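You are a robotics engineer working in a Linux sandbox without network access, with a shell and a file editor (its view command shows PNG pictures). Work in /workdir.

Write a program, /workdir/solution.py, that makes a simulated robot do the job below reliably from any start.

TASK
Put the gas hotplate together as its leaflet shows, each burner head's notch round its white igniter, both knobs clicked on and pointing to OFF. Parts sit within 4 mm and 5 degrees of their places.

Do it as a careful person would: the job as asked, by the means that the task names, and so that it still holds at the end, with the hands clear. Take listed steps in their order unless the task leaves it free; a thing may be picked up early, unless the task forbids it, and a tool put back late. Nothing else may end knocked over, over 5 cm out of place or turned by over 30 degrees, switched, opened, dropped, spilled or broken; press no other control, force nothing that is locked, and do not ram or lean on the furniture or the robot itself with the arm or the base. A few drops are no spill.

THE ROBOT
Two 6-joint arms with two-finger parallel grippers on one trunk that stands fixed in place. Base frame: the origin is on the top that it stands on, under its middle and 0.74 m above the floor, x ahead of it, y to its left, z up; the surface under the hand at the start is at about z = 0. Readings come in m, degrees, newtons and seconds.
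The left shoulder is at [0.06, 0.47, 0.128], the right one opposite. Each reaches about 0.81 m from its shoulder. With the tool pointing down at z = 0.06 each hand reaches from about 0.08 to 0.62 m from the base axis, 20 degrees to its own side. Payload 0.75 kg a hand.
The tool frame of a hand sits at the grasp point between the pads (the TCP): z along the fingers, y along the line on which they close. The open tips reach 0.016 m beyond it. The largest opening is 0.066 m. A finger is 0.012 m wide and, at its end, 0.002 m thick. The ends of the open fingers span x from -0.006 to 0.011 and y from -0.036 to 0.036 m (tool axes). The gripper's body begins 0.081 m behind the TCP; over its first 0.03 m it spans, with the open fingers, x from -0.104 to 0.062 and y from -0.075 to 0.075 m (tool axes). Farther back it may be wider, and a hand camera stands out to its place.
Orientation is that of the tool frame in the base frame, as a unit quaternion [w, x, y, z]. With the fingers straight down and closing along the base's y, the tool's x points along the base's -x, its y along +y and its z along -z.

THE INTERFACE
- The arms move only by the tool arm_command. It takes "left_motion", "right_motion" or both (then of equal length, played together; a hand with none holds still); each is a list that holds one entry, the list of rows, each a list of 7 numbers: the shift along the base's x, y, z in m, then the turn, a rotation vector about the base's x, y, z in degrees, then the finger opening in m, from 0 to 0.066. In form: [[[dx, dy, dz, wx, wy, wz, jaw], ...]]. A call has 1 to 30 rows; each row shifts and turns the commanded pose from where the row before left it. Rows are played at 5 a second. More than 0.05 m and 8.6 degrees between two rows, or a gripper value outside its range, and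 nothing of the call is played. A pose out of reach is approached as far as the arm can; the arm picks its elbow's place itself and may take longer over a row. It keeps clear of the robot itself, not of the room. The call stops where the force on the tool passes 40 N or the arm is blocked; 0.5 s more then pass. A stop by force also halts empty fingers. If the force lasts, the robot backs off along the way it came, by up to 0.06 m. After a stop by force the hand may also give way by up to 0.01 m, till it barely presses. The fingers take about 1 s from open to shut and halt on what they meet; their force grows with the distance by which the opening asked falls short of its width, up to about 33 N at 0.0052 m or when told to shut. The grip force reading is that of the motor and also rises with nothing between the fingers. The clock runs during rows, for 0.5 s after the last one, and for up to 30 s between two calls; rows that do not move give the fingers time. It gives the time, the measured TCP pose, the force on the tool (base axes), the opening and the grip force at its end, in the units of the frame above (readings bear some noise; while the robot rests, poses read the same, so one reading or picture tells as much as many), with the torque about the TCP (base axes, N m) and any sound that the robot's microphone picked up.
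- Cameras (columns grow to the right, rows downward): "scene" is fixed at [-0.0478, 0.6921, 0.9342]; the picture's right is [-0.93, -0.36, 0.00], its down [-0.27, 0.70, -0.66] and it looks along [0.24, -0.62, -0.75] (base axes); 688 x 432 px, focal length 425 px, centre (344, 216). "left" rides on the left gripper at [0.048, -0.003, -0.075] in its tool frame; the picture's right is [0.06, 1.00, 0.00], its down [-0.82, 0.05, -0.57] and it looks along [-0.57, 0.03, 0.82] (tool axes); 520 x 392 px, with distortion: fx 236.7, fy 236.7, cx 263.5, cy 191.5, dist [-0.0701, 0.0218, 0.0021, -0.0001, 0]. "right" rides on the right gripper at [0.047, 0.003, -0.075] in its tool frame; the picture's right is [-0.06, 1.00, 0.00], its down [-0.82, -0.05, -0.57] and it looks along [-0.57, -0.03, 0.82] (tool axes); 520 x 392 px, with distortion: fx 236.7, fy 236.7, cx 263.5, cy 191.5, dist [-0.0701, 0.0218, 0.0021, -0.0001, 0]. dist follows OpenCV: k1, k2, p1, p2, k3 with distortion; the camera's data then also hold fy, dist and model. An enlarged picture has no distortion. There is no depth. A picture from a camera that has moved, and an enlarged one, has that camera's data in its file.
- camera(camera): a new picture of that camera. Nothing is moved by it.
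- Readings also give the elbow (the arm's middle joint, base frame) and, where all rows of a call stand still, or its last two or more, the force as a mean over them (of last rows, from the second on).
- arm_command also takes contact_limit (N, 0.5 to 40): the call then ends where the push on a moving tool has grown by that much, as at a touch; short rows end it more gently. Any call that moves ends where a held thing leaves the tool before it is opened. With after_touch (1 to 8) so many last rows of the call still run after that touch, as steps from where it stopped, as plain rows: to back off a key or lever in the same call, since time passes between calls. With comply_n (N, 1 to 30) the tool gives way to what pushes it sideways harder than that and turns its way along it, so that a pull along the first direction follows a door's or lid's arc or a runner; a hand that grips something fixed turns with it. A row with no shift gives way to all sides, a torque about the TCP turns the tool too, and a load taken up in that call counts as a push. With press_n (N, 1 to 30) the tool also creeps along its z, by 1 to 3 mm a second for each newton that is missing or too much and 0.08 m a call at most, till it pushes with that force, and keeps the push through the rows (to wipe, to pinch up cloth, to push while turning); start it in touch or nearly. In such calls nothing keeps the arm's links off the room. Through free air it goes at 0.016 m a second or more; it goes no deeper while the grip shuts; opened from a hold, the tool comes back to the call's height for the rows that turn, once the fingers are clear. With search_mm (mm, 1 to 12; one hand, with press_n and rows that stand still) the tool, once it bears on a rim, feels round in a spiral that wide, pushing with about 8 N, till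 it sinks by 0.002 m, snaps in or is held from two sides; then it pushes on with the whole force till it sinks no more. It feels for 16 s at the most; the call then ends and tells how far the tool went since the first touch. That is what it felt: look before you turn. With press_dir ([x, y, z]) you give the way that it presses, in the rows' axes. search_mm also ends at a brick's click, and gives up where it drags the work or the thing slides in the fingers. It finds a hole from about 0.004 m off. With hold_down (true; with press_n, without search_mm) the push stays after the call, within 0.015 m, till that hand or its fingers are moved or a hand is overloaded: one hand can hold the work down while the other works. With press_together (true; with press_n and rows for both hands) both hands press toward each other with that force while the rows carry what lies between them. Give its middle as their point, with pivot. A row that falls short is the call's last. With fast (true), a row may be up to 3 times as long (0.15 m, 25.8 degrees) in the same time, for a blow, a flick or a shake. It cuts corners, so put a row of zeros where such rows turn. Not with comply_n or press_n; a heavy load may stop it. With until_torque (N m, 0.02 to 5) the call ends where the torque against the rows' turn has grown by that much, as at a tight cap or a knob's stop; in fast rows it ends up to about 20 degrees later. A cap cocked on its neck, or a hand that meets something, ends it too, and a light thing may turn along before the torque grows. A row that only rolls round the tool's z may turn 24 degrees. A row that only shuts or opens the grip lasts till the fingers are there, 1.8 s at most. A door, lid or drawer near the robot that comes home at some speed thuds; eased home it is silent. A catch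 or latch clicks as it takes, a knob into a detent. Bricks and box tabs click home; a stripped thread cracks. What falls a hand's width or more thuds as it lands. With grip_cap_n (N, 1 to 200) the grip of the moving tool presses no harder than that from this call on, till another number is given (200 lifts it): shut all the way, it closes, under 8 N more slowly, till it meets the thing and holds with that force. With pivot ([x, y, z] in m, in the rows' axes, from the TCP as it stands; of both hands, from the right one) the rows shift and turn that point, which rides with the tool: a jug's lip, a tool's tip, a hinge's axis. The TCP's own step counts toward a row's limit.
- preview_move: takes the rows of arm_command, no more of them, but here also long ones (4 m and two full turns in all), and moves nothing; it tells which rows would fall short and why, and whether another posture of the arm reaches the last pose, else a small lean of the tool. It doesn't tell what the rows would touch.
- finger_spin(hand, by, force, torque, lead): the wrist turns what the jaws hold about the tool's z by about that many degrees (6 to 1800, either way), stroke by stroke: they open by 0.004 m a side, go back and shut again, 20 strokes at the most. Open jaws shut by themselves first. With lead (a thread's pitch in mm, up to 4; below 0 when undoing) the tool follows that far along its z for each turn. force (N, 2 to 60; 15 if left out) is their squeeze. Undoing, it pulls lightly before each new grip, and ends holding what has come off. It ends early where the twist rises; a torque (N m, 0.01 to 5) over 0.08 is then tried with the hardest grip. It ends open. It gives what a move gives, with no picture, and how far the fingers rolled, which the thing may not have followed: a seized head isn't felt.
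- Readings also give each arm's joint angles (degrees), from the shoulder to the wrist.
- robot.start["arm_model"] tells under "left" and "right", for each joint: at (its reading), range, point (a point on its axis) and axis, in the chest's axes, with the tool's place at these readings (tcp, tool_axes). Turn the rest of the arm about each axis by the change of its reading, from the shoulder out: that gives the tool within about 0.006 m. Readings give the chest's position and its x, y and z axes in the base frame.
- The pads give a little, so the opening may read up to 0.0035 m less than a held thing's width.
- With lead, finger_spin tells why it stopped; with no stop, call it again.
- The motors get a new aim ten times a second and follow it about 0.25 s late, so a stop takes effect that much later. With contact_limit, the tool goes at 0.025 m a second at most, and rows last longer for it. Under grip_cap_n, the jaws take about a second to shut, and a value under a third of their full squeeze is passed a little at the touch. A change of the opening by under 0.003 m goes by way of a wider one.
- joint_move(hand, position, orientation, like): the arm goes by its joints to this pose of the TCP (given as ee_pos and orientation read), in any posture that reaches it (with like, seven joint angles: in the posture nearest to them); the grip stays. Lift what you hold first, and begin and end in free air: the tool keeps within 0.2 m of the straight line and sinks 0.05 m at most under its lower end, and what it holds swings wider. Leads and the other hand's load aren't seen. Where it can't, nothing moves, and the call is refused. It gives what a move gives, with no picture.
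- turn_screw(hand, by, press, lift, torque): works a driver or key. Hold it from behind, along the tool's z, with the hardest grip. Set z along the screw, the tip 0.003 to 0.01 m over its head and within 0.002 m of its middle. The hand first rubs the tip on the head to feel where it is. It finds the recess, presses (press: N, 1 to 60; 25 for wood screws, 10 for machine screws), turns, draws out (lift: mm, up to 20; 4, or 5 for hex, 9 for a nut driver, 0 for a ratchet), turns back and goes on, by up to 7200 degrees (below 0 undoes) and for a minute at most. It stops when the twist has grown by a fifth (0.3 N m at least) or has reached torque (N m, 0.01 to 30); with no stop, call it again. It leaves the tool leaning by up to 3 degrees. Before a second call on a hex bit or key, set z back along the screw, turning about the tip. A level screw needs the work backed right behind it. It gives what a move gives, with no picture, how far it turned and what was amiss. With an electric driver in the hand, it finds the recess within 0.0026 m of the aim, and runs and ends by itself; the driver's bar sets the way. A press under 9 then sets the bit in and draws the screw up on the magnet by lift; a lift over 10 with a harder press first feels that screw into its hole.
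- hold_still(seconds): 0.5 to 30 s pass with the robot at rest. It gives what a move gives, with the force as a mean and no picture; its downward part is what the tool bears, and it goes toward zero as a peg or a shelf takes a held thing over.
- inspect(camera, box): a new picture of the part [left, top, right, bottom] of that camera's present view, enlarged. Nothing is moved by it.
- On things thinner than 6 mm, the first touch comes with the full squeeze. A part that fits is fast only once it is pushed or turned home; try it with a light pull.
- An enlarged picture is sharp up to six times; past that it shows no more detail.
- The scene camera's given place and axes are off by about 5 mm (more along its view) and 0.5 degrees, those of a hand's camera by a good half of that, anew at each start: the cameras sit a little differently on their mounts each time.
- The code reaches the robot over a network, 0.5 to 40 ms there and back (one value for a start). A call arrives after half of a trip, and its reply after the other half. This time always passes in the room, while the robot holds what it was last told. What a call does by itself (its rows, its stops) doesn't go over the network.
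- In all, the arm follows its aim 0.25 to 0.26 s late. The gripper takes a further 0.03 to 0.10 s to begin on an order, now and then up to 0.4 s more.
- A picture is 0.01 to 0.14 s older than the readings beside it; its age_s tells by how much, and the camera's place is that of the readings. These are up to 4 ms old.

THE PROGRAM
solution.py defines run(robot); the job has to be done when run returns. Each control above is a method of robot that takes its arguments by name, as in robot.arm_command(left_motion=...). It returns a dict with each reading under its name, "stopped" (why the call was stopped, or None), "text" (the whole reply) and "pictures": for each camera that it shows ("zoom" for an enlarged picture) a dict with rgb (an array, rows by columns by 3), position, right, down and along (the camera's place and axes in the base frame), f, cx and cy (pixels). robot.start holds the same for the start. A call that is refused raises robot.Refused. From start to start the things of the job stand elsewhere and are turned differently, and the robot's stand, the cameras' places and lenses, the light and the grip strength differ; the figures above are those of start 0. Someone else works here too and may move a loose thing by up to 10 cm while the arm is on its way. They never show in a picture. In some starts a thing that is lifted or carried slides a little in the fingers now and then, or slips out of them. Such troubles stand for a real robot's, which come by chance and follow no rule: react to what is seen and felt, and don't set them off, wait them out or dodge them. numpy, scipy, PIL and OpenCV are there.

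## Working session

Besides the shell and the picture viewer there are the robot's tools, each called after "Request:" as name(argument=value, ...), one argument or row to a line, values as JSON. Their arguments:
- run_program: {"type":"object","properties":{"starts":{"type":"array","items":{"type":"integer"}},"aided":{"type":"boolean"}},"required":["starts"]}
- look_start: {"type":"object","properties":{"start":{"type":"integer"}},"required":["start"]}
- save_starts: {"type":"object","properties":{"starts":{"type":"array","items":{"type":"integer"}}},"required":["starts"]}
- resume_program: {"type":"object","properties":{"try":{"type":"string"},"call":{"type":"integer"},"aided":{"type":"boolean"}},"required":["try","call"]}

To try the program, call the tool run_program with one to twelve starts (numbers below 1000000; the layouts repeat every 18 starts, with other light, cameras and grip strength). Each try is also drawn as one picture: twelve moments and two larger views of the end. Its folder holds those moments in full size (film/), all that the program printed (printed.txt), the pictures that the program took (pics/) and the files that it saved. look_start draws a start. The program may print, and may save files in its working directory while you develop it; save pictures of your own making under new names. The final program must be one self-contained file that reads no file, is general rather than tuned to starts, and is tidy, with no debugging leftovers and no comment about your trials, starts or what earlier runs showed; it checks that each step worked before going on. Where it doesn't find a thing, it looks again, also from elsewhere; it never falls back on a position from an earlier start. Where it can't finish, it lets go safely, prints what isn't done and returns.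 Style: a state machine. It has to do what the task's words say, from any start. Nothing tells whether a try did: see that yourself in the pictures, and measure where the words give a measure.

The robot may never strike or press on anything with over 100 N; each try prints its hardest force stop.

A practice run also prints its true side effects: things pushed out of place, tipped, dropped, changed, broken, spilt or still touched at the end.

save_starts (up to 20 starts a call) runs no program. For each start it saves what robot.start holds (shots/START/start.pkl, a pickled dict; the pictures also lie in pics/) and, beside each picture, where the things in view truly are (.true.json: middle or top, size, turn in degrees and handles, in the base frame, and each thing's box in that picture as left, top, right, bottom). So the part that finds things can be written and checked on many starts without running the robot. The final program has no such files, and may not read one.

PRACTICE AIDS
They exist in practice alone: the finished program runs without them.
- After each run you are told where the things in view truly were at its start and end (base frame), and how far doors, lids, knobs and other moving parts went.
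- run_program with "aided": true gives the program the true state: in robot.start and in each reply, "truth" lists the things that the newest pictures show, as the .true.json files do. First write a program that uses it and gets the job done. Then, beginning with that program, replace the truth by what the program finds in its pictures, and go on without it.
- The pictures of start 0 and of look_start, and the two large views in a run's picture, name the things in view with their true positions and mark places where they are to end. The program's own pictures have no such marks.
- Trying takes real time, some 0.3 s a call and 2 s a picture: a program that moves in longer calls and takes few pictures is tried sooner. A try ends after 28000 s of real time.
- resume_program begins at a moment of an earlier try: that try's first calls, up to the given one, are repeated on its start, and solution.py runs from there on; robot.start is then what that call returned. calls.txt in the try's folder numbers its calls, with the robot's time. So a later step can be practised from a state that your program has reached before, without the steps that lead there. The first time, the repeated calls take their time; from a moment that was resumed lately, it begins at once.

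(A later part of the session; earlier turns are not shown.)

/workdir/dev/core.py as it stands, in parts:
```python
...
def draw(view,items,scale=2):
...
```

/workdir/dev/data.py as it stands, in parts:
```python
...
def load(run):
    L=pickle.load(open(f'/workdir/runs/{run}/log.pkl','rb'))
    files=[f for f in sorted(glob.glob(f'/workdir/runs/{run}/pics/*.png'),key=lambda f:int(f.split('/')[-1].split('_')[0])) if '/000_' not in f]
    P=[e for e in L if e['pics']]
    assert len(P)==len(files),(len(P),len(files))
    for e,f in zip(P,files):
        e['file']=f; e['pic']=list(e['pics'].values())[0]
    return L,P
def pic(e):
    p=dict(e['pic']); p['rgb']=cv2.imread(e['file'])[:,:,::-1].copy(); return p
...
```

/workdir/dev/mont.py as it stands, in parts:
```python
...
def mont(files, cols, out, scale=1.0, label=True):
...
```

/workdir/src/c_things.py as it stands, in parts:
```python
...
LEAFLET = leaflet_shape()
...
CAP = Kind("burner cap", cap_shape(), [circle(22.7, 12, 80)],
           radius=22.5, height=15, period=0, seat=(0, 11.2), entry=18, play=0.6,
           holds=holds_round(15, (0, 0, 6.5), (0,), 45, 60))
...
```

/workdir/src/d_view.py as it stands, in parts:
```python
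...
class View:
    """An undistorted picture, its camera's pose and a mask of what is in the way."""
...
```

```bash
cd /workdir && cat src/f_arm.py src/g_find.py
```

```text
class Trouble(Exception):
    """A move was stopped or is out of reach."""


class Arm:
    """One arm with its camera. Poses given and taken are the true ones, not the read ones."""

    FRICTION = np.array([0.08, 0.9, 0.33, 0.08, 0.22, 0.2])   # degrees that each joint trails
    OPEN = 66.0

    def __init__(self, robot, side):
        self.robot, self.side = robot, side
        start = robot.start
        chest = pose(1000 * np.array(start["chest position"]),
                     turn(*turn_of(np.array(start["chest axes"]).T)))
        self.chain = Chain(start["arm_model"][side], chest)
        self.shoulder = self.chain.points[1]
        self.offsets = np.zeros(6)    # true less read joint angles
        self.fix = np.eye(4)          # what the offsets leave over at the place of work
        self.lag = np.zeros(6)        # commanded less read joint angles
        self.jaw = self.OPEN
        self.sounds = ""
        self._take(start)
        self.lens = start["pictures"][side]
        self.given_mount = inv(self.chain.forward(self.joints)[0]) @ camera_frame(self.lens)
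        self.mount = self.given_mount

    def _take(self, reply):
        def reading(name):
            return np.array(reply[f"{self.side}_{name}"], float)

        read = pose(1000 * reading("ee_pos"),
                    Rotation.from_quat(np.roll(reading("orientation"), -1)).as_matrix())
        self._take_pose(read, reading("joint angles")[self.chain.used])
        self.gap = 1000 * float(reading("finger_gap"))
        self.force = reading("mean force" if f"{self.side}_mean force" in reply else "force")

    def _take_pose(self, read, near):
        joints = self.chain.solve(read, near)
        self.joints = near if joints is None else joints

    @property
    def tool(self):
        return self.fix @ self.chain.forward(self.joints + self.offsets)[0]

    def outward(self, point):
        """Heading from the shoulder to a point."""
        return heading(np.asarray(point)[:2] - self.shoulder[:2])

    def posture(self, tool):
        """Read joint angles, with elbow and wrist up, for a true pose; None if there are none."""
        chain, tool = self.chain, inv(self.fix) @ tool
        swing = wrap(self.outward(tool[:3, 3]) - self.outward(chain.tool[:3, 3]))
        joints = chain.rest + [swing * chain.axes[0, 2], 0, 0, 0, 0, 0]
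        now, jacobian, _ = chain.forward(joints)
        joints[5] += wrap(yaw_of(tool) - yaw_of(now)) * jacobian[5, 5]
        joints = chain.solve(tool, joints)
        return None if joints is None else wrap(joints - self.offsets)

    def room(self, tool):
        """Degrees that the joints have left at a pose, a straight elbow counting as an end."""
        joints = self.posture(tool)
        return -180.0 if joints is None else min(self.chain.room(joints), (joints[2] - 28) / 2)

    def move(self, *goals, speed=40.0, touching=False):
        """Goes through the poses, round the shoulder, leading each joint by its friction."""
        path = [self.joints]
        for goal in goals:
            path += self._leg(path[-1], goal, speed)
        lag, aims = self.lag, [self.joints + self.lag]
        for before, after in zip(path, path[1:]):
            way = np.sign(after - before)
            missing = np.maximum(self.FRICTION - lag * way, 0)
            lead = way * missing * np.minimum(1, np.abs(after - before) / 0.12)
            lag = lag + lead
            if len(aims) == 1 and np.abs(lead).max() > 0.5:
                aims.append(before + lag)
            aims.append(after + lag)
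        self._play(aims)
        if not touching:
            self.lag = np.where(np.abs(self.joints - path[0]) > 0.4, lag, self.lag)
            self.lag = np.clip(self.lag, -self.FRICTION, self.FRICTION)

    def _leg(self, first, goal, speed):
        last = self.posture(goal)
        if self.chain.room(last) < 1.5:
            raise Trouble("a pose is out of reach")
        start, end = (self.chain.forward(joints)[0] for joints in (first, last))
        polar = np.array([[norm(p[:2] - self.shoulder[:2]), self.outward(p), p[2]]
                          for p in (start[:3, 3], end[:3, 3])])
        count = max(norm(end[:3, 3] - start[:3, 3]) / speed, np.abs(last - first).max() / 7)
        path = [first]
        for share in np.linspace(0, 1, int(1.5 * count) + 2)[1:-1]:
            share = share * share * (3 - 2 * share)
            radius, angle, z = polar[0] + share * (polar[1] - polar[0])
            at = np.r_[self.shoulder[:2], z] + turn(z=angle) @ (radius, 0, 0)
            blend = first + share * (last - first)
            joints = self.chain.solve(pose(at, self.chain.forward(blend)[0][:3, :3]), blend)
            path.append(joints if self.chain.room(joints) > 1.5 else blend)
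        return path[1:] + [last]

    def _play(self, aims, rest=2, **options):
        """Plays commanded joint angles, the first being the present ones, as rows."""
        tools = [self.chain.forward(aim)[0] for aim in aims]
        rows = []
        for before, after in zip(tools, tools[1:]):
            step = between(before, after)
            parts = int(max(norm(step[:3]) / 49, norm(step[3:]) / 8.4)) + 1
            rows += [np.r_[step[:3] / 1000, step[3:]] / parts] * parts
        rows = [[*map(float, row), self.jaw / 1000] for row in rows + [np.zeros(6)] * rest]
        for first in range(0, len(rows), 30):
            motion = {f"{self.side}_motion": [rows[first:first + 30]]}
            reply = self.robot.arm_command(**motion, **options)
            self._take(reply)
            self.sounds += " ".join(f"{key} {reply[key]} " for key in reply if "sound" in key)
            stop = reply["stopped"] or next((key for key in reply if "out of reach" in key), None)
            if stop:
                self.lag = np.zeros(6)
                raise Trouble(stop)
        self.lag = aims[-1] - self.joints

    def relax(self):
        """Takes the command back to where the arm is, so that it pushes on nothing."""
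        self._play([self.joints + self.lag, self.joints])

    def set_jaw(self, opening, **options):
        self.jaw = float(np.clip(opening, 0, self.OPEN))
        self._play([self.joints + self.lag], rest=4, **options)

    def nudge(self, goal, drop=0.0, touching=False):
        """A small step toward a pose, taken sideways by the light joints and down by drop."""
        tool = self.tool
        jacobian = self.chain.forward(self.joints + self.offsets)[1]
        error = between(tool, goal)
        weights = np.array([1, 1, 0.05, 0.5, 0.5, 1])
        effort = np.diag([0.2, 30, 30, 0.2, 0.2, 0.2])
        rows = jacobian * weights[:, None]
        sideways = np.linalg.solve(rows.T @ rows + effort ** 2,
                                   rows.T @ (weights * error * [1, 1, 0, 1, 1, 1]))
        self.move(raised(moved(tool, 0.8 * jacobian @ sideways), -drop), touching=touching)

    def settle(self, goal, within):
        """Nudges the tool till it is over or under the pose."""
        for _ in range(10):
            error = between(self.tool, goal)
            if norm(error[:2]) < within and abs(error[5]) < 0.4:
                return
            self.nudge(goal)

    def look(self, points=None, box=None):
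        """A view enlarged on some points or a box of pixels, with the fingers masked."""
        if box is None:
            box = box_round(View(self.lens, self.tool @ self.mount), points)
        picture = self.robot.inspect(camera=self.side, box=box)["pictures"]["zoom"]
        self._take_pose(camera_frame(picture) @ inv(self.given_mount), self.joints)
        view = View(picture, self.tool @ self.mount)
        view.hide(finger_shape(self.gap).hulls, self.tool, margin=1.0)
        return view


def box_round(view, points):
    """The box of pixels that holds what the view can show of the points."""
    low, high = np.zeros(2), view.size
    if points is not None:
        pixels = view.project(points)
        low = np.clip(pixels.min(0), 0, view.size - view.size / 6)
        high = np.clip(pixels.max(0), low + view.size / 6, view.size)
    return [int(value) for value in (*low, *high)]


# --------------------------------------------------------------------------
# Finding and measuring things
# --------------------------------------------------------------------------

WORKTOP = np.array([[-80.0, -720.0], [800.0, 720.0]])


class Overhead:
    """A view redrawn as seen from straight above, in which to search for level outlines."""

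    def __init__(self, view, grain=1.25):
        self.view, self.grain, self.fields = view, grain, {}
        seen = view.on_level(block((0, view.size[0]), (0, view.size[1]), (0,))[:, :2], 0)
        seen = np.vstack([seen, view.on_level(view.project(seen), 110)])[:, :2]
        self.low = np.clip(seen.min(0), WORKTOP[0], WORKTOP[1] - 50)
        high = np.clip(seen.max(0), self.low + 50, WORKTOP[1])
        self.grid = np.dstack(np.meshgrid(*[np.arange(a, b, grain, dtype=np.float32)
                                            for a, b in zip(self.low, high)]))

    def field(self, z):
        if z not in self.fields:
            view = self.view
            pixels = view.project(np.dstack([self.grid, np.full(self.grid.shape[:2], z)]))
            blur = max(0.4 * self.grain * view.scale_at(view.on_level(view.size / 2, z)[0]), 0.3)
            field = edge_field(view.sample(cv2.GaussianBlur(view.tone, (0, 0), blur), pixels))
            self.fields[z] = field * view.free(pixels)[..., None]
        return self.fields[z]

    def search(self, plan, level, yaws, least, count):
        """Up to count (score, pose) of an outline that stands on a level, best first."""
        plan = np.vstack(plan)
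        best = np.full(self.grid.shape[:2], -1, np.float32)
        best_yaw = np.zeros_like(best)
        for yaw in yaws:
            rot, score = turn(z=yaw)[:2, :2], 0
            for z in np.unique(plan[:, 2]):
                edges = plan[plan[:, 2] == z]
                normals = (edges[:, 3:5] @ rot.T)[:, ::-1] * [1, -1]
                score += len(edges) / len(plan) * match(
                    self.field(level + z), edges[:, :2] @ rot.T / self.grain, normals)
            score = cv2.GaussianBlur(score, (0, 0), 0.7)
            best_yaw[score > best] = yaw
            best = np.maximum(best, score)
        found = []
        while len(found) < count and best.max() > least:
            _, score, _, (col, row) = cv2.minMaxLoc(best)
            found.append((score, pose((*self.grid[row, col], level), turn(z=best_yaw[row, col]))))
            cv2.circle(best, (col, row), int(np.abs(plan[:, :2]).max() / self.grain), -1, -1)
        return found


def around(kind, frame, margin):
    """Points that enclose a part."""
    return apply(frame, drum(kind.radius + margin, 0, kind.height))


def redness(view, frame):
    """The share of red where a knob's skirt would be."""
    pixels = view.project(apply(frame, circle(13, 12, 24)[:, :3]))
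    red, green, blue = view.sample(view.rgb, pixels[None])[0].astype(float).T
    free = view.free(pixels)
    return np.sum((red > 1.9 * np.maximum(green, blue)) & free) / max(free.sum(), 1)


def facing(view, kind, frame):
    """The frame turned about its axis to where the part's marks show best."""
    marks = Shape([kind.marks], kind.shape.solid, [])
    width = max(0.6 * view.scale_at(frame[:3, 3]), 1.0)

    def score(turned):
        _, points, pixels, normals = view.outline(marks, turned)
        if not len(points):
            return 0.0
        offset, clarity = view.edges_across(pixels, normals, int(2 * width) + 1)
        return (clarity * np.exp(-0.5 * (offset / width) ** 2)).max(1).sum()

    return max((frame @ pose(rot=turn(z=yaw)) for yaw in range(0, 360, 3)), key=score)


def measure(view, kind, guess, reach, spread, turned=False):
    """Fits a part that is within reach mm of a guess; if turned, it may point any way."""
    fits = []
    for start in (guess, view.slide(kind.shape, guess, reach)[0]):
        middle = apply(start, (0, 0, kind.height / 2))
        level = apply(guess, (0, 0, kind.height / 2))[2]
        start = pose(view.on_level(view.project(middle), level)[0] - middle) @ start
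        if turned and kind.marks is not None:
            centred = Fit([view], kind.shape, start, spread).frame
            start = facing(view, kind, centred)
        fits.append(Fit([view], kind.shape, start, spread))
    return max(fits, key=lambda fit: fit.support)


def believable(view, kind, fit):
    """Whether a fit has found a part of this kind."""
    if fit.count < 40 or (redness(view, fit.frame) > 0.5) != (kind is KNOB):
        return False
    return fit.support > 0.5
```

```bash
cd /workdir && cat src/h_bench.py dev/spy.py dev/x_survey.py
```

```text
# --------------------------------------------------------------------------
# What is known of the worktop
# --------------------------------------------------------------------------

LYING = (10, 10, 1.5, 0.5, 0.5, 6)    # spread of a pose that rests on a level


@dataclass(eq=False)
class Part:
    kind: Kind
    frame: np.ndarray
    seated: bool = False


class Bench:
    """The hotplate, the leaflet, the parts, and the cameras' ways of finding them."""

    def __init__(self, robot):
        self.robot = robot
        self.arms = [Arm(robot, side) for side in ("left", "right")]
        self.lens = robot.start["pictures"]["scene"]
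        self.scene_frame = camera_frame(self.lens)
        self.plate = self.leaflet = None
        self.parts = []

    def scene(self, points=None):
        """The scene camera's view, enlarged on some points."""
        box = box_round(View(self.lens, self.scene_frame), points)
        picture = self.robot.inspect(camera="scene", box=box)["pictures"]["zoom"]
        return View(picture, self.scene_frame)

    def park(self, arm):
        """Takes the hand up and over to its own side."""
        arm.fix = np.eye(4)
        tool = arm.tool
        rest = pose((arm.shoulder[0] + 230, arm.shoulder[1], 230), TOOL_DOWN)
        up = raised(tool, max(170 - tool[2, 3], 0))
        if norm(between(tool, rest)) > 25:
            arm.move(*([up] if arm.room(up) > 2 else []), rest)

    def find_plate(self, look):
        """Searches the views that look(points) gives for the hotplate."""
        overhead = Overhead(look(None), grain=3.5)
        for _, guess in overhead.search(PLATE_PLAN, PLATE_HEIGHT, range(0, 360, 2), 0.15, 2):
            fit = Fit([look(apply(guess, 1.08 * PLATE.hulls[0]))], PLATE, guess,
                      (20, 20, 15, 3, 3, 5), slack=5)
            if fit.support > 0.55 and fit.count > 200:
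                self.plate = pose((*fit.frame[:2, 3], PLATE_HEIGHT), turn(z=yaw_of(fit.frame)))
                return fit.frame
        return None

    def find_leaflet(self):
        """Looks for the board behind the hotplate, so as to keep the hands off it."""
        view = self.scene(apply(self.plate, block((80, 400), (-380, 380), (-62, 210))))
        starts = []
        for x, y, yaw in block((130, 190), (-100, 0, 100), range(-9, 10, 3)):
            guess = self.plate @ pose((x, y, -PLATE_HEIGHT), turn(z=yaw))
            start, score = view.slide(LEAFLET, guess, 70)
            middle = apply(start, (76, 0, 132))
            starts.append((score, pose(view.on_level(view.project(middle), 132)[0] - middle) @ start))
        starts.sort(key=lambda entry: -entry[0])
        fit = max((Fit([view], LEAFLET, start, (50, 50, 3, 0.3, 0.3, 8), slack=10)
                   for _, start in starts[:8]), key=lambda fit: fit.support)
        self.leaflet = fit.frame if fit.support > 0.45 else None

    def sight_fingers(self, arm):
        """Corrects the camera's place on the hand by where it sees the fingertips."""
        shifts = []
        for opening in (66, 45, 30):
            arm.set_jaw(opening)
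            fingers = finger_shape(arm.gap)
            view = arm.look(apply(arm.tool, block((-8, 18), (-42, 42), (-8, 18))))
            view.frame = arm.given_mount
            view.hidden[:] = 0
            view.smooth = np.minimum(view.smooth, 230) / 5
            starts = [view.slide(fingers, pose(depth * view.frame[:3, 2]), 8)[0]
                      for depth in (-4, 0, 4)]
            fit = max((Fit([view], fingers, np.eye(4), (4, 4, 4, 0.1, 0.1, 0.3), start=start)
                       for start in starts), key=lambda fit: fit.support)
            if fit.support > 0.6:
                shifts.append(between(np.eye(4), fit.frame))
        arm.set_jaw(arm.OPEN)
        if shifts:
            arm.mount = inv(moved(np.eye(4), np.median(shifts, axis=0))) @ arm.given_mount
        return bool(shifts)

    def viewpoint(self, arm, target, distance, yaw, pitch=0.0):
        """The tool pose from which the camera looks at a point; yaw counts from straight out."""
        rot = turn(z=arm.outward(target) + yaw) @ turn(y=-pitch) @ TOOL_DOWN
        camera = pose(rot=rot) @ arm.mount
        return pose(target - distance * camera[:3, 2] - camera[:3, 3], rot)

    def sight_plate(self, arm):
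        """Views the hotplate from several postures; gives (arm, joints, hotplate in camera)."""
        side = np.sign(apply(inv(self.plate), arm.shoulder)[1])
        sightings, fingers_seen = [], False
        for x, y, distance, yaw, pitch in (
                (-30, 30, 230, 50, -5), (-60, 0, 190, 55, -5), (-30, 60, 200, -70, -10),
                (-40, 60, 270, -10, 15), (-30, 80, 180, 0, -20), (-30, 70, 200, 120, -10),
                (-40, 70, 220, 80, 12)):
            goal = self.viewpoint(arm, apply(self.plate, (x, side * y, 0)), distance,
                                  side * yaw, pitch)
            if arm.room(goal) < 5:
                continue
            arm.move(goal)
            fingers_seen = fingers_seen or self.sight_fingers(arm)
            view = arm.look(box=[60, 0, 460, 300])
            fits = []
            for twist in (-4, 0, 4):
                start = view.slide(PLATE, self.plate @ pose(rot=turn(z=twist)), 45)[0]
                fits.append(Fit([view], PLATE, start, (20, 20, 20, 6, 6, 6), slack=5))
            fit = max(fits, key=lambda fit: fit.support)
            if fit.support > 0.6 and fit.count > 200:
                sightings.append((arm, arm.joints, inv(view.frame) @ fit.frame))
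        self.park(arm)
        return sightings if fingers_seen else []

    def calibrate(self, sightings):
        """Solves for the joint offsets and the hotplate's pose; gives the mean miss in mm."""
        def unpack(values):
            plate = moved(self.plate, np.r_[values[:2], 0, 0, 0, values[2]])
            own = dict(zip(self.arms, values[3:].reshape(2, 12)))
            return (plate, {arm: own[arm][:6] for arm in own},
                    {arm: moved(np.eye(4), own[arm][6:]) @ arm.mount for arm in own})

        def misses(values):
            plate, offsets, mounts = unpack(values)
            return np.array([
                between(plate, arm.chain.forward(joints + offsets[arm])[0] @ mounts[arm] @ seen)
                for arm, joints, seen in sightings])

        spread = np.r_[15, 15, 2, np.tile([2, 0.7, 0.7, 4, 4, 5, 0.2, 0.2, 0.2, 0.3, 0.3, 0.2], 2)]
        noise = np.array([0.5, 0.5, 0.5, 0.15, 0.15, 0.15])
        values = least_squares(lambda v: np.r_[(misses(v) / noise).ravel(), v / spread],
                               np.zeros(len(spread)), loss="soft_l1", f_scale=2).x
        miss = norm(misses(values)[:, :3], axis=1).mean()
        self.plate, offsets, mounts = unpack(values)
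        for arm in self.arms:
            arm.offsets, arm.mount = offsets[arm], mounts[arm]
        return miss

    def correct_scene_camera(self, seen):
        """Shifts and turns the scene camera so that it sees the hotplate where it is."""
        def misses(step):
            placed = moved(self.scene_frame, step) @ inv(self.scene_frame) @ seen
            return np.r_[between(self.plate, placed) / (1, 1, 1, 0.3, 0.3, 0.1),
                         step / (6, 6, 6, 0.5, 0.5, 0.5)]

        self.scene_frame = moved(self.scene_frame, least_squares(misses, np.zeros(6)).x)

    def lacking(self):
        return [kind for kind in LEAFLET_ORDER if sum(p.kind is kind for p in self.parts) < 2]

    def taken(self, kind, frame):
        """Whether something known is already where this part would be."""
        middle = apply(frame, (0, 0, kind.height / 2))
        fixtures = [(PLATE, self.plate)] + [(LEAFLET, self.leaflet)] * (self.leaflet is not None)
        if any(shape.solid(*apply(inv(place), middle)) < 3 for shape, place in fixtures):
            return True
        if any(norm(middle[:2] - arm.shoulder[:2]) < 90 for arm in self.arms):
            return True
        return any(norm(middle[:2] - part.frame[:2, 3]) < 0.6 * max(kind.radius, part.kind.radius)
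                   for part in self.parts)

    def spot(self, view, look):
        """Adds the parts that show in a view, each one checked in an enlarged view of its own."""
        view.hide(PLATE.hulls, self.plate)
        overhead = Overhead(view)
        for kind in (PAN, GRATE, KNOB, HEAD, CAP):
            if kind not in self.lacking():
                continue
            yaws = range(0, 90, 3) if kind is GRATE else (0,)
            for _, guess in overhead.search(kind.plan, 0, yaws, 0.25, 4):
                if kind not in self.lacking() or self.taken(kind, guess):
                    continue
                if (redness(view, guess) > 0.5) != (kind is KNOB):
                    continue
                close = look(around(kind, guess, 20))
                fit = measure(close, kind, guess, 8, LYING, turned=True)
                if believable(close, kind, fit) and not self.taken(kind, fit.frame):
                    self.parts.append(Part(kind, fit.frame))

    def sweep(self, arm, stations):
        """Looks down on the worktop from stations given round the arm's shoulder."""
        inward = -np.sign(arm.shoulder[1])
        for angle, radius, height, pitch in stations:
            rot = turn(z=inward * angle)
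            goal = pose(np.r_[arm.shoulder[:2], height] + rot @ (radius, 0, 0),
                        rot @ turn(y=-pitch) @ TOOL_DOWN)
            if self.lacking() and arm.room(goal) > 4:
                arm.move(goal)
                self.spot(arm.look(), arm.look)



# ---- development only ----
import pickle, time, traceback
class Spy:
    def __init__(s, robot):
        s._r = robot; s.start = robot.start; s.Refused = robot.Refused; s.log = []; s.notes = []; s.truth = robot.start.get('truth'); s.t = 0
    def __getattr__(s, name):
        def call(**k):
            r = getattr(s._r, name)(**k)
            e = {a: b for a, b in r.items() if a not in ('pictures', 'text')}
            e.update(n=len(s.log) + 1, call=name, args=k, tag=None, pics={c: {a: b for a, b in p.items() if a != 'rgb'} for c, p in r.get('pictures', {}).items()})
            s.log.append(e); s.t = r.get('time', s.t)
            if r.get('truth') and e['pics']: s.truth = r['truth']
            odd = {a: b for a, b in r.items() if a not in s.start and 'mean force' not in a and 'allow' not in a and 'times;' not in a and a not in ('truth', 'taken')}
            if odd: say('REPLY', odd)
            return r
        return call
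SPY = None
def say(*a):
    print(f'[{len(SPY.log)} {SPY.t:.0f}s]', *[np.round(x, 2) if isinstance(x, (np.ndarray, float)) else x for x in a])
def note(what, **k):
    SPY.notes.append(dict(what=what, n=len(SPY.log), **k))
def vec(F): return between(np.eye(4), F)
def hook(owner, name, after):
    f = getattr(owner, name) if not isinstance(owner, dict) else owner[name]
    def g(*a, **k):
        r = f(*a, **k); after(r, *a, **k); return r
    g.__name__ = name
    if isinstance(owner, dict): owner[name] = g
    else: setattr(owner, name, g)
def _looked(v, arm, *a, **k):
    v.n = len(SPY.log); SPY.log[-1].update(frame=v.frame, tool=arm.tool, gap=arm.gap, side=arm.side, joints=arm.joints)
def _scened(v, b, *a, **k):
    v.n = len(SPY.log); SPY.log[-1].update(frame=v.frame)
def true_of(kind, F):
    T = [t for t in SPY.truth or [] if kind.name in t['name']]
    if not T: return ''
    c = apply(F, (0, 0, kind.height / 2)); t = min(T, key=lambda t: norm(np.array(t['centre']) * 1000 - c))
    return f"| truth off {np.round(c - np.array(t['centre']) * 1000, 1)} yaw {wrap(yaw_of(F) - t['yaw'] - 90, kind.period) if kind.period else 0:.1f} tilt {t['tilt']}"
def _measured(fit, view, kind, guess, reach, spread, turned=False):
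    note('measure', view=view.n, frame=view.frame, kind=kind.name, guess=guess, reach=reach, spread=spread, turned=turned, out=fit.frame, support=fit.support)
    say('  meas', kind.name, 'sup', fit.support, fit.count, 'at', fit.frame[:3, 3].round(1), f'yaw {yaw_of(fit.frame):.1f} tilt {tilt_of(fit.frame):.1f} d', between(guess, fit.frame).round(1), true_of(kind, fit.frame))
def _moved(r, arm, *goals, **k):
    note('move', side=arm.side, err=between(goals[-1], arm.tool), joints=arm.joints, want=arm.posture(goals[-1]), lag=arm.lag, force=arm.force, k=k, at=arm.tool[:3, 3])
hook(Arm, 'look', _looked); hook(Bench, 'scene', _scened); hook(globals(), 'measure', _measured); hook(Arm, 'move', _moved)
hook(Bench, 'calibrate', lambda r, b, s: say('calib', len(s), 'miss', r, 'plate', vec(b.plate), *[(a.offsets.round(1), between(a.given_mount, a.mount).round(1)) for a in b.arms]))
hook(Bench, 'find_leaflet', lambda r, b: (note('leaflet', plate=b.plate, leaflet=b.leaflet), say('leaflet', None if b.leaflet is None else (apply(b.leaflet, (96, 0, 0)).round(), round(yaw_of(b.leaflet) - 90)))))
_run = run
def run(robot):
    global SPY
    np.set_printoptions(suppress=True, linewidth=200, legacy='1.25')
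    SPY = Spy(robot); t = time.time()
    try: _run(SPY)
    except Exception: print(traceback.format_exc())
    finally:
        pickle.dump(SPY.log, open('log.pkl', 'wb')); pickle.dump(SPY.notes, open('notes.pkl', 'wb'))
        print(f'real {time.time() - t:.0f} s, cpu {time.process_time():.0f} s, pictures', sum(bool(e['pics']) for e in SPY.log)); print('.' + ' ' * 2100 + '.')
def run(robot):
    b=Bench(robot)
    for a in b.arms: b.park(a)
    seen=b.find_plate(b.scene); say('plate',vec(seen))
    b.calibrate(sum((b.sight_plate(a) for a in b.arms),[]))
    b.correct_scene_camera(seen); b.find_leaflet()
    b.lacking=lambda: list(LEAFLET_ORDER)
    for a in b.arms:
        b.sweep(a,[(0,170,240,5),(0,310,240,5),(8,420,240,12),(35,300,240,5),(60,180,240,8),(85,230,240,12)])
        b.park(a)
    say([(p.kind.name,p.frame[:2,3].round()) for p in b.parts])
    for s in(1,-1):
        for x in(0,330): b.scene(block((x,x+400),(s*100,s*650),(0,)))
```

```bash
cd /workdir && cat dev/core.py dev/data.py dev/mont.py dev/t2.py; ls runs runs/007_start0 runs/007_start0/pics | head -80; cat runs/007_start0/printed.txt | cut -c1-260 | head -80
```

```text
import glob
for _f in sorted(glob.glob('/workdir/src/[a-z]_*.py')): exec(compile(open(_f).read(),_f,'exec'))
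from data import *
def draw(view,items,scale=2):
    im=cv2.resize(view.rgb[:,:,::-1],None,fx=scale,fy=scale,interpolation=cv2.INTER_CUBIC)
    m=cv2.resize(view.hidden,im.shape[1::-1],interpolation=cv2.INTER_NEAREST)
    cv2.drawContours(im,cv2.findContours(m,cv2.RETR_LIST,cv2.CHAIN_APPROX_NONE)[0],-1,(255,128,0),1)
    for shape,frame in items:
        _,P,px,n=view.outline(shape,frame)
        if len(P)==0: continue
        off,cl=view.edges_across(px,n,4)
        w=max(.8,.15*view.scale_at(frame[:3,3]))
        ok=(cl*np.exp(-.5*(off/w)**2)).max(1)>.25
        for p,o in zip(px,ok): cv2.circle(im,tuple(np.round(((p+.5)*scale-.5)*8).astype(int)),8 if scale>1.2 else 5,(0,255,0) if o else (255,0,255),-1,cv2.LINE_AA,3)
    return im
def bundle(build,dims,obs,fixed=(),iters=8,w0=3,sd=2.0):
    """obs: list of [view, frame]"""
    keys=[k for k in dims if k not in fixed]; d0=dict(dims)
    for it in range(iters):
        sh=build(dims); shs=[build({**dims,k:dims[k]+1e-4}) for k in keys]
        K=len(keys); A=np.eye(K)/sd**2; b=np.array([d0[k]-dims[k] for k in keys])/sd**2; back=[]; sup=[]
        for o in obs:
            v,F=o; idx,P,px,n=v.outline(sh,F)
            width=max(.8,w0*0.7**it)
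            off,cl=v.edges_across(px,n,int(2.5*width)+2)
            f=Fit.__new__(Fit); f.frame=F
            rows,miss,w,hit=f._equations((v,P,px,n,off,cl,width)); sup.append(hit.mean())
            eye=apply(inv(F),v.frame[:3,3])
            D=np.array([np.sum(((s.contour(eye)[0][idx]-P)@F[:3,:3].T)*rows[:,:3],1)/1e-4 for s in shs]).T
            U=rows.T@(rows*w[:,None])+np.eye(6)*.01; W=rows.T@(D*w[:,None]); g=rows.T@(w*miss)
            Ui=inv(U); A+=D.T@(D*w[:,None])-W.T@Ui@W; b+=D.T@(w*miss)-W.T@Ui@g; back.append((Ui,W,g))
        x=np.linalg.solve(A,b)
        for k,dx in zip(keys,x): dims[k]+=dx
        for o,(Ui,W,g) in zip(obs,back): o[1]=moved(o[1],Ui@(g-W@x))
    s=np.sqrt(np.diag(inv(A)))
    print(' '.join(f'{k}={dims[k]:.2f}({e:.2f})' for k,e in zip(keys,s)),'support',np.round(sup,2) if len(sup)<12 else np.mean(sup))
    return build(dims)
from mont import mont
import pickle,glob,cv2,numpy as np,json
np.set_printoptions(suppress=True,precision=2,linewidth=200)
def load(run):
    L=pickle.load(open(f'/workdir/runs/{run}/log.pkl','rb'))
    files=[f for f in sorted(glob.glob(f'/workdir/runs/{run}/pics/*.png'),key=lambda f:int(f.split('/')[-1].split('_')[0])) if '/000_' not in f]
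    P=[e for e in L if e['pics']]
    assert len(P)==len(files),(len(P),len(files))
    for e,f in zip(P,files):
        e['file']=f; e['pic']=list(e['pics'].values())[0]
    return L,P
def pic(e):
    p=dict(e['pic']); p['rgb']=cv2.imread(e['file'])[:,:,::-1].copy(); return p
def ortho(p,x0,x1,y0,y1,z,res):
    xs=np.arange(x1,x0,-res); ys=np.arange(y1,y0,-res)
    X,Y=np.meshgrid(xs,ys,indexing='ij')
    D=np.stack([X,Y,X*0+z],-1)-p['position']
    w=D@p['along']
    return cv2.remap(p['rgb'],(p['cx']+p['f']*(D@p['right'])/w).astype('f4'),(p['cy']+p['f']*(D@p['down'])/w).astype('f4'),cv2.INTER_LINEAR)
import cv2, numpy as np, sys
def mont(files, cols, out, scale=1.0, label=True):
    ims=[]
    for f in files:
        im=cv2.imread(f) if isinstance(f,str) else f.copy()
        if scale!=1: im=cv2.resize(im,None,fx=scale,fy=scale,interpolation=cv2.INTER_AREA if scale<1 else cv2.INTER_CUBIC)
        if label and isinstance(f,str): cv2.putText(im,f[-34:],(3,12),cv2.FONT_HERSHEY_SIMPLEX,0.4,(0,255,255),1)
        ims.append(im)
    h=max(i.shape[0] for i in ims); w=max(i.shape[1] for i in ims)
    rows=(len(ims)+cols-1)//cols
    M=np.zeros((rows*h,cols*w,3),np.uint8)
    for k,i in enumerate(ims):
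        r,c=divmod(k,cols); M[r*h:r*h+i.shape[0],c*w:c*w+i.shape[1]]=i
    cv2.imwrite(out,M)
if __name__=='__main__':
    mont(sys.argv[4:],int(sys.argv[2]),sys.argv[1],float(sys.argv[3]))
from core import *
def pan(d):
    def solid(x,y,z):
        r=np.hypot(x,y)
        return np.minimum.reduce([slab((r,d['ri'],58),(z,d['zb'],d['h'])),slab((r,d['rf'],58),(z,d['zb'],d['zf'])),slab((r,d['rh'],d['rf']+1),(z,0,d['t'])),slab((r,d['rf'],d['rf']+2),(z,0,d['zf']))])
    return Shape([circle(58,d['h'],90),circle(d['ri'],d['h'],90),circle(58,d['zb'],60),circle(d['ri'],d['zf'],40),circle(d['rf'],d['zf2'],60),circle(d['rb'],d['t'],40),circle(d['rh'],d['t'],60),circle(d['rh'],d['z0'],30)],solid,[])
def head(d):
    def solid(x,y,z):
        r=np.hypot(x,y)
        fl=np.maximum(slab((r,d['rb'],30),(z,d['z0'],d['zf'])),np.minimum(x*np.tan(np.radians(d['a']))-abs(y),r-d['rc']))
        return np.minimum.reduce([fl,slab((r,d['rr'],d['rc']),(z,1,20)),slab((r,d['rb'],d['rc']),(z,1,d['zr']))])
    a=np.radians(d['a']);a2=np.radians(d['a2']);E=[]
    for s in(1,-1):
        o=np.array([30*np.cos(a),s*30*np.sin(a)]); i=np.array([20*np.cos(a2),s*20*np.sin(a2)])
        E+=[line((*i,d['zf']),(*o,d['zf']),10),line((*o,d['z0']),(*o,d['zf']),4)]
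    return Shape(E+[circle(30,d['zf'],80,gap=10),circle(30,d['z0'],50,gap=10),circle(d['rc'],20,60),circle(d['rr'],20,60),circle(d['rb'],d['zr'],40),circle(d['rr'],d['zr'],30),circle(d['rc'],d['zf'],30),column(30,0,d['zf'],3),column(d['rc'],d['zf'],20,4)],solid,[])
def cap(d):
    f=d['f']
    def solid(x,y,z):
        r=np.hypot(x,y)
        return np.minimum.reduce([slab((r,-30,22.5),(z,d['zb'],15),fillet=f),slab((r,-30,22.5),(z,d['zb'],11)),slab((r,-30,d['rp']),(z,0,10))])
    return Shape([circle(22.5-f,15-f,80,fillet=f),circle(22.5,d['zb'],80),column(22.5,d['zb'],15-f,4),circle(d['rp'],0,40)],solid,[])
def knob(d):
    f=d['f'];L=d['L']-f;W=d['W']-f
    def solid(x,y,z):
        return np.minimum(slab((np.hypot(x,y),-30,19),(z,0,d['zs'])),slab((x,-d['L'],d['L']),(y,-d['W'],d['W']),(z,5,d['h']),fillet=f))
    return Shape([circle(19,0,70),circle(19,d['zs'],70),column(19,0,d['zs'],8),rectangle(-L,L,-W,W,d['h']-f,1.77,f)]+[column(f,d['zs']+1,d['h']-f,5,(a*L,b*W)) for a in(1,-1) for b in(1,-1)]+[polygon([(d['t1'],0),(d['t0'],d['tw']),(d['t0'],-d['tw'])],d['h']+.2,1.03)],solid,[])
def grate(d):
    o,i,z0,z1,w=d['o'],d['i'],d['z0'],d['z1'],d['w']
    def solid(x,y,z):
        a=np.maximum(abs(x),abs(y)); b=np.minimum(abs(x),abs(y)); r=np.hypot(a-63,b-63)
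        return np.minimum.reduce([slab((a,i,o),(z,z0,z1)),slab((a,d['f0'],d['f1']),(b,-w,w),(z,d['fz'],d['h'])),slab((r,-9,6.5),(z,d['l0'],d['l1'])),slab((r,-9,d['rp']),(z,0,20))])
    E=[line((o,-58,z),(o,58,z),20) for z in(z0,z1)]+[line((i,-55,z),(i,55,z),20) for z in(z0,z1)]
    E+=[rectangle(d['f0'],d['f1'],-w,w,d['h'],3.3)]+[line((d['f0'],s*w,d['fz']),(58,s*w,d['fz2']),8) for s in(1,-1)]
    E+=[column(6.5,d['l0'],d['l1'],5,(63,63)),circle(6.5,d['l0'],16,(63,63)),column(d['rp'],0,d['l0'],3,(63,63)),circle(d['rp'],0,10,(63,63))]
    return Shape([fourfold(np.vstack(E))],solid,[])
if __name__=='__main__':
  L,P=load('004_start13')
  T=json.load(open('../shots/13/pics/000_scene.true.json'))['things']
  jobs=[(pan,dict(h=20,ri=55.5,zb=11,zf=13,zf2=13,rf=42,rb=39,rh=32,t=2,z0=0),['h'],[(0,0),(1,0),(2,4),(14,0),(15,4)]),
  (head,dict(rb=9.5,z0=0,zf=8,a=8.7,a2=8.7,rc=19.5,rr=15.5,zr=13),[],[(3,5),(4,5),(7,5),(16,1),(17,5)]),
  (cap,dict(f=1.5,zb=6,rp=14),[],[(5,2),(6,2),(18,2),(19,6)]),
  (knob,dict(f=2,L=18,W=5.5,zs=14,h=27,t0=1,t1=16,tw=3.5),[],[(10,8),(11,8),(12,8),(13,9)]),
  (grate,dict(o=67,i=59,z0=24,z1=34,w=2.5,f0=27,f1=66,fz=34,fz2=30,h=42,l0=6,l1=24,rp=3.5),['h'],[(8,3),(9,3),(20,3),(21,7)])]
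  ims=[]
  for build,dims,fx,lst in jobs:
    sh=build(dims); obs=[]
    for k,t in lst:
        p=pic(P[k]); v=View(p,camera_frame(p)); best=None
        for dy in ([0,90,180,270] if build in(head,knob) else [0]):
          for dz in(-10,0,10):
            F=pose([T[t]['centre'][0]*1000,T[t]['centre'][1]*1000,0]+v.frame[:3,2]*dz,turn(z=T[t]['yaw']+dy))
            F2,s=v.slide(sh,F,30)
            f=Fit([v],sh,F2,[10,10,10]+[4 if k<14 else .5]*3,2.5)
            if best is None or f.support>best[0].support: best=(f,dy)
        print(build.__name__,k,best[1],round(best[0].support,2),end='; ')
        obs.append([v,best[0].frame])
    print()
    sh=bundle(build,dims,obs,fx,14,6)
    ims+=[draw(v,[(sh,F)],1)[:392,:520] for v,F in obs[:4]]
  mont(ims,4,'../pics/m1.png')
runs:
002_start1
003_start13
004_start13
005_start13
005_start2
006_start13
007_start0
007_start17
007_start2

runs/007_start0:
calls.txt
film
film.png
log.pkl
notes.pkl
pics
printed.txt
solution.py

runs/007_start0/pics:
000_left.json
000_left.png
000_right.json
000_right.png
000_scene.json
000_scene.png
004_zoom.json
004_zoom.png
005_zoom.json
005_zoom.png
009_zoom.json
009_zoom.png
011_zoom.json
011_zoom.png
013_zoom.json
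013_zoom.png
016_zoom.json
016_zoom.png
018_zoom.json
018_zoom.png
022_zoom.json
022_zoom.png
024_zoom.json
024_zoom.png
027_zoom.json
027_zoom.png
030_zoom.json
030_zoom.png
032_zoom.json
032_zoom.png
038_zoom.json
038_zoom.png
040_zoom.json
040_zoom.png
042_zoom.json
042_zoom.png
045_zoom.json
045_zoom.png
047_zoom.json
047_zoom.png
050_zoom.json
050_zoom.png
052_zoom.json
052_zoom.png
055_zoom.json
055_zoom.png
058_zoom.json
058_zoom.png
060_zoom.json
060_zoom.png
063_zoom.json
063_zoom.png
065_zoom.json
065_zoom.png
066_zoom.json
066_zoom.png
068_zoom.json
068_zoom.png
[4 7s] plate [369.05 -23.    65.39  -0.28   0.04  -0.02]
[49 94s] calib 14 miss 0.41 plate [369.32 -17.7   62.     0.     0.    -0.53] (array([-0.8, -0.2,  0.4,  2.4, -0.3, -3.7]), array([-1.2, -0.5,  0.4,  0.1,  0.3,  0. ])) (array([-1.7, -0.3,  0.5,  2.3,  2.1, -1.7]), array([-0.5, -0.8,  1.8, -0.2, -0.1,  0.5]))
[50 94s] leaflet (array([648., -24.,  -7.]), -94)
[53 99s]   meas drip pan sup 0.96 269 at [318.9 285.5  -0.4] yaw -3.7 tilt 0.3 d [-0.2  0.5 -0.4  0.3 -0.  -3.7] | truth off [-3.1 -1.5 -0.4] yaw 0.0 tilt 0
[54 99s]   meas grate sup 0.27 434 at [708.2 511.7  -3.3] yaw -0.2 tilt 1.4 d [17.9  0.5 -3.3  0.3  1.3 -0.2] | truth off [241.7 829.6  -3.3] yaw -5.2 tilt 0
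[55 99s]   meas burner head sup 0.92 282 at [432.5 435.5  -3.8] yaw -156.1 tilt 0.3 d [   2.2   -0.8   -3.8    0.4    0.1 -156.1] | truth off [ 0.5 -3.5 -3.8] yaw -0.1 tilt 0
[56 99s]   meas burner head sup 0.14 278 at [214.1 406.4   0.2] yaw 14.0 tilt 0.4 d [ 2.6  0.1  0.2 -0.1  0.4 14. ] | truth off [-217.8  -32.6    0.2] yaw 170.0 tilt 0
[57 99s]   meas burner cap sup 0.83 152 at [221.6 404.5  -0.5] yaw -7.2 tilt 0.1 d [ 1.3 -0.5 -0.5 -0.1  0.1 -7.2] | truth off [-2.4 -0.5 -1. ] yaw 0.0 tilt 0
[58 99s]   meas burner cap sup 0.71 48 at [551.2 279.5   0.5] yaw 4.1 tilt 0.5 d [-1.6 -1.7  0.5 -0.2 -0.4  4.1] | truth off [ 327.2 -125.5    0. ] yaw 0.0 tilt 0
[63 110s]   meas burner cap sup 0.15 124 at [563.  158.   -0.5] yaw -4.8 tilt 0.2 d [-0.9 -4.5 -0.5  0.2  0.1 -4.8] | truth off [ 339. -247.   -1.] yaw 0.0 tilt 0
[68 121s]   meas drip pan sup 0.96 271 at [ 72.2 149.8  -0.8] yaw -4.5 tilt 0.2 d [-0.3 -0.2 -0.8  0.1 -0.2 -4.5] | truth off [-0.9 -0.2 -0.8] yaw 0.0 tilt 0
[69 121s]   meas knob sup 0.89 188 at [ 329.7 -474.    -6.9] yaw -45.4 tilt 0.1 d [  8.4 -34.   -6.9   0.1   0.  -45.4] | truth off [ -4.3 -10.   -7.4] yaw -1.4 tilt 0
[70 121s]   meas burner cap sup 0.58 135 at [ 500.3 -440.2   -1.2] yaw 6.6 tilt 0.4 d [-2.2  3.5 -1.2  0.   0.4  6.6] | truth off [-11.6   7.8  -1.7] yaw 0.0 tilt 0
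[73 128s]   meas grate sup 0.81 442 at [ 209.5 -303.1   -3.6] yaw 77.0 tilt 0.1 d [-0.5  1.9 -3.6  0.1 -0.1 -1. ] | truth off [-3.5 -3.1 -3.6] yaw -1.0 tilt 0
[74 128s]   meas knob sup 0.81 174 at [ 185.4 -457.3   -6.7] yaw 37.8 tilt 0.2 d [  4.2 -23.6  -6.7  -0.2   0.1  37.8] | truth off [ -3.6 -12.3  -7.2] yaw -2.2 tilt 0
[75 128s]   meas knob sup 0.89 189 at [ 330.2 -472.7   -4.9] yaw -45.3 tilt 0.2 d [ 10.2 -29.   -4.9   0.2   0.1 -45.3] | truth off [-3.8 -8.8 -5.4] yaw -1.3 tilt 0
[79 139s]   meas knob sup 0.83 111 at [ 181.9 -444.6   -2.6] yaw 40.0 tilt 0.8 d [-0.4 -0.9 -2.6  0.5 -0.7 40. ] | truth off [-7.2  0.2 -3.1] yaw 0.0 tilt 0
[82 145s]   meas grate sup 0.92 293 at [ 460.3 -320.6   -1.4] yaw 4.4 tilt 0.2 d [ 6.2  0.7 -1.4  0.1 -0.2  1.4] | truth off [-6.8 -2.6 -1.4] yaw -0.6 tilt 0
[83 145s]   meas burner cap sup 0.13 156 at [ 422.2 -364.1    0.7] yaw -2.6 tilt 0.4 d [ 1.9 -1.6  0.7  0.3  0.2 -2.6] | truth off [-89.7  83.9   0.2] yaw 0.0 tilt 0
[90 161s]   meas burner cap sup 0.73 114 at [222.5 383.5  -0.7] yaw 11.6 tilt 0.4 d [-0.  -4.3 -0.7  0.4  0.2 11.6] | truth off [ -1.5 -21.5  -1.2] yaw 0.0 tilt 0
[91 161s]   meas burner cap sup 0.53 126 at [558.8 266.4   0.4] yaw -7.8 tilt 1.5 d [ -6.2 -16.4   0.4   0.8   1.2  -7.8] | truth off [ 334.9 -138.7   -0.1] yaw 0.0 tilt 0
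[94 167s]   meas burner cap sup 0.33 121 at [-20.   80.5   1.4] yaw -1.2 tilt 0.3 d [ 0.   4.9  1.4  0.1  0.2 -1.2] | truth off [-244.  -324.5    0.9] yaw 0.0 tilt 0
[95 167s]   meas burner cap sup 0.27 119 at [-39.3 126.6  -0.6] yaw -5.3 tilt 0.7 d [ 0.7  7.3 -0.6 -0.2 -0.7 -5.3] | truth off [-263.4 -278.3   -1.1] yaw 0.0 tilt 0
[96 176s] [('drip pan', array([319., 286.])), ('burner head', array([433., 435.])), ('burner cap', array([222., 405.])), ('burner cap', array([551., 280.])), ('drip pan', array([ 72., 150.])), ('knob', array([ 330., -474.])), ('burner cap', array([ 500., -440.
real 169 s, cpu 50 s, pictures 59
                                                                                                                                                                                                                                                                    
```

View /workdir/start0/pics/000_scene.png

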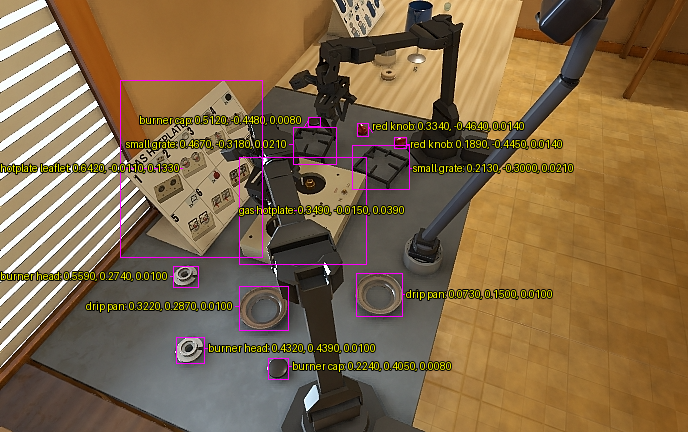

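```bash
cd /workdir/dev && cat > t8.py <<'EOF'
from core import *
import pickle
ims=[]
for run in ['007_start0','007_start2','007_start17']:
    L,P=load(run); N=pickle.load(open(f'../runs/{run}/notes.pkl','rb'))
    for n in N:
        if n['what']=='measure' and n['kind']=='burner cap' and n['support']>.45:
            e=L[n['view']-1]; v=View(pic(e),n['frame'])
            im=draw(v,[(CAP.shape,n['out'])],1); cv2.putText(im,f"{run} {n['view']} {n['support']:.2f}",(5,15),0,.5,(0,255,255)); ims.append(cv2.resize(im,None,fx=.75,fy=.75))
print(len(ims))
mont(ims,5,'../pics/m1.png')
EOF
python3 t8.py
```

```text
13
```

View /workdir/pics/m1.png

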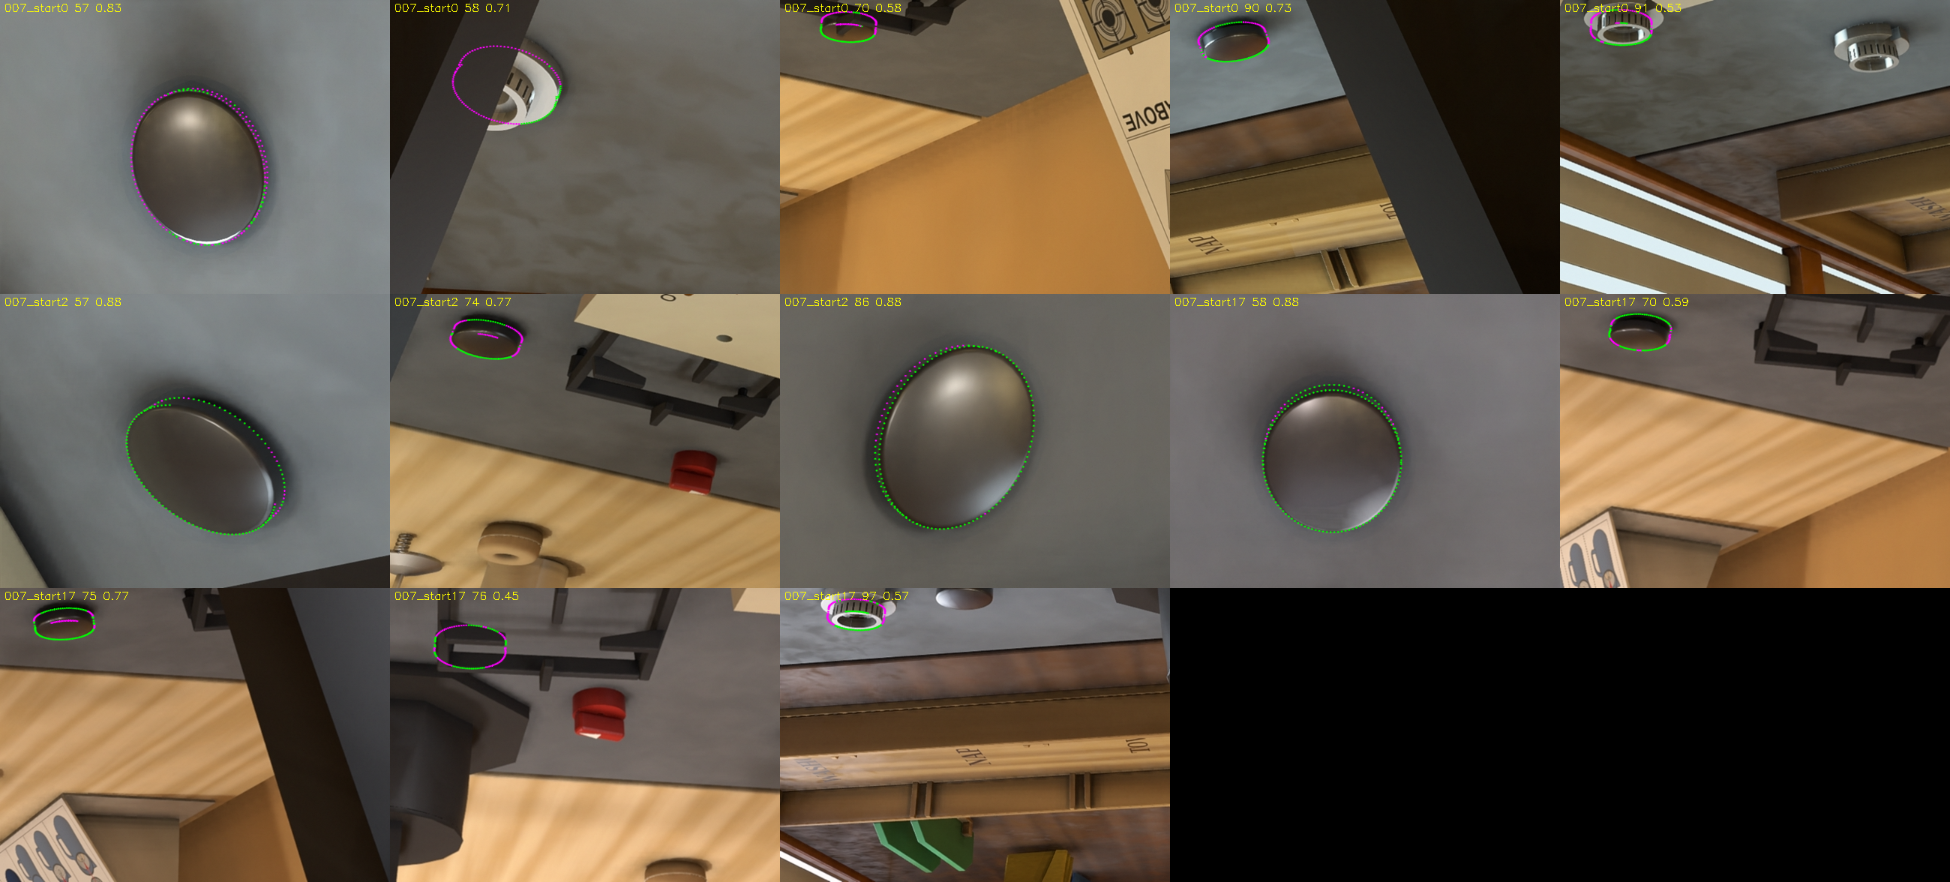

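```bash
cd /workdir/dev && cat > t8.py <<'EOF'
from core import *
import pickle
ims=[]
for run,n,(x,y) in [('007_start2',74,(128,62)),('007_start17',75,(85,50)),('007_start0',90,(85,55)),('007_start17',70,(108,52))]:
    L,P=load(run); im=cv2.imread(L[n-1]['file'])[y-40:y+40,x-65:x+65]; im=np.clip(im.astype(float)*1.8,0,255).astype('u1'); ims.append(cv2.resize(im,None,fx=5.29,fy=5.29,interpolation=cv2.INTER_CUBIC))
ims=ims[:3]
for run in ['007_start0','007_start2','007_start17']:
    L,P=load(run); N=pickle.load(open(f'../runs/{run}/notes.pkl','rb'))
    n=[n for n in N if n['what']=='leaflet'][0]; e=L[n['n']-1]; v=View(pic(e),e['frame'])
    ims.append(draw(v,[(LEAFLET,n['leaflet'])] if n['leaflet'] is not None else [],1))
    print([t for t in json.load(open(f"../shots/{run.split('start')[1]}/pics/000_scene.true.json"))['things'] if 'leaf' in t['name']])
mont(ims,3,'../pics/m1.png')
EOF
python3 t8.py
```

```text
[{'name': 'hotplate leaflet', 'centre': [0.642, -0.011, 0.133], 'size': [0.42, 0.193, 0.265], 'yaw': -93.0, 'tilt': 0, 'foot_top_z': [0.0, 0.265], 'box': [120, 80, 262, 257]}]
[{'name': 'hotplate leaflet', 'centre': [0.586, 0.006, 0.133], 'size': [0.42, 0.193, 0.265], 'yaw': -90.0, 'tilt': 0, 'foot_top_z': [0.0, 0.265], 'box': [166, 21, 381, 202]}]
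[{'name': 'hotplate leaflet', 'centre': [0.643, 0.041, 0.133], 'size': [0.42, 0.193, 0.265], 'yaw': -89.0, 'tilt': 0, 'foot_top_z': [0.0, 0.265], 'box': [402, 72, 541, 252]}]
```

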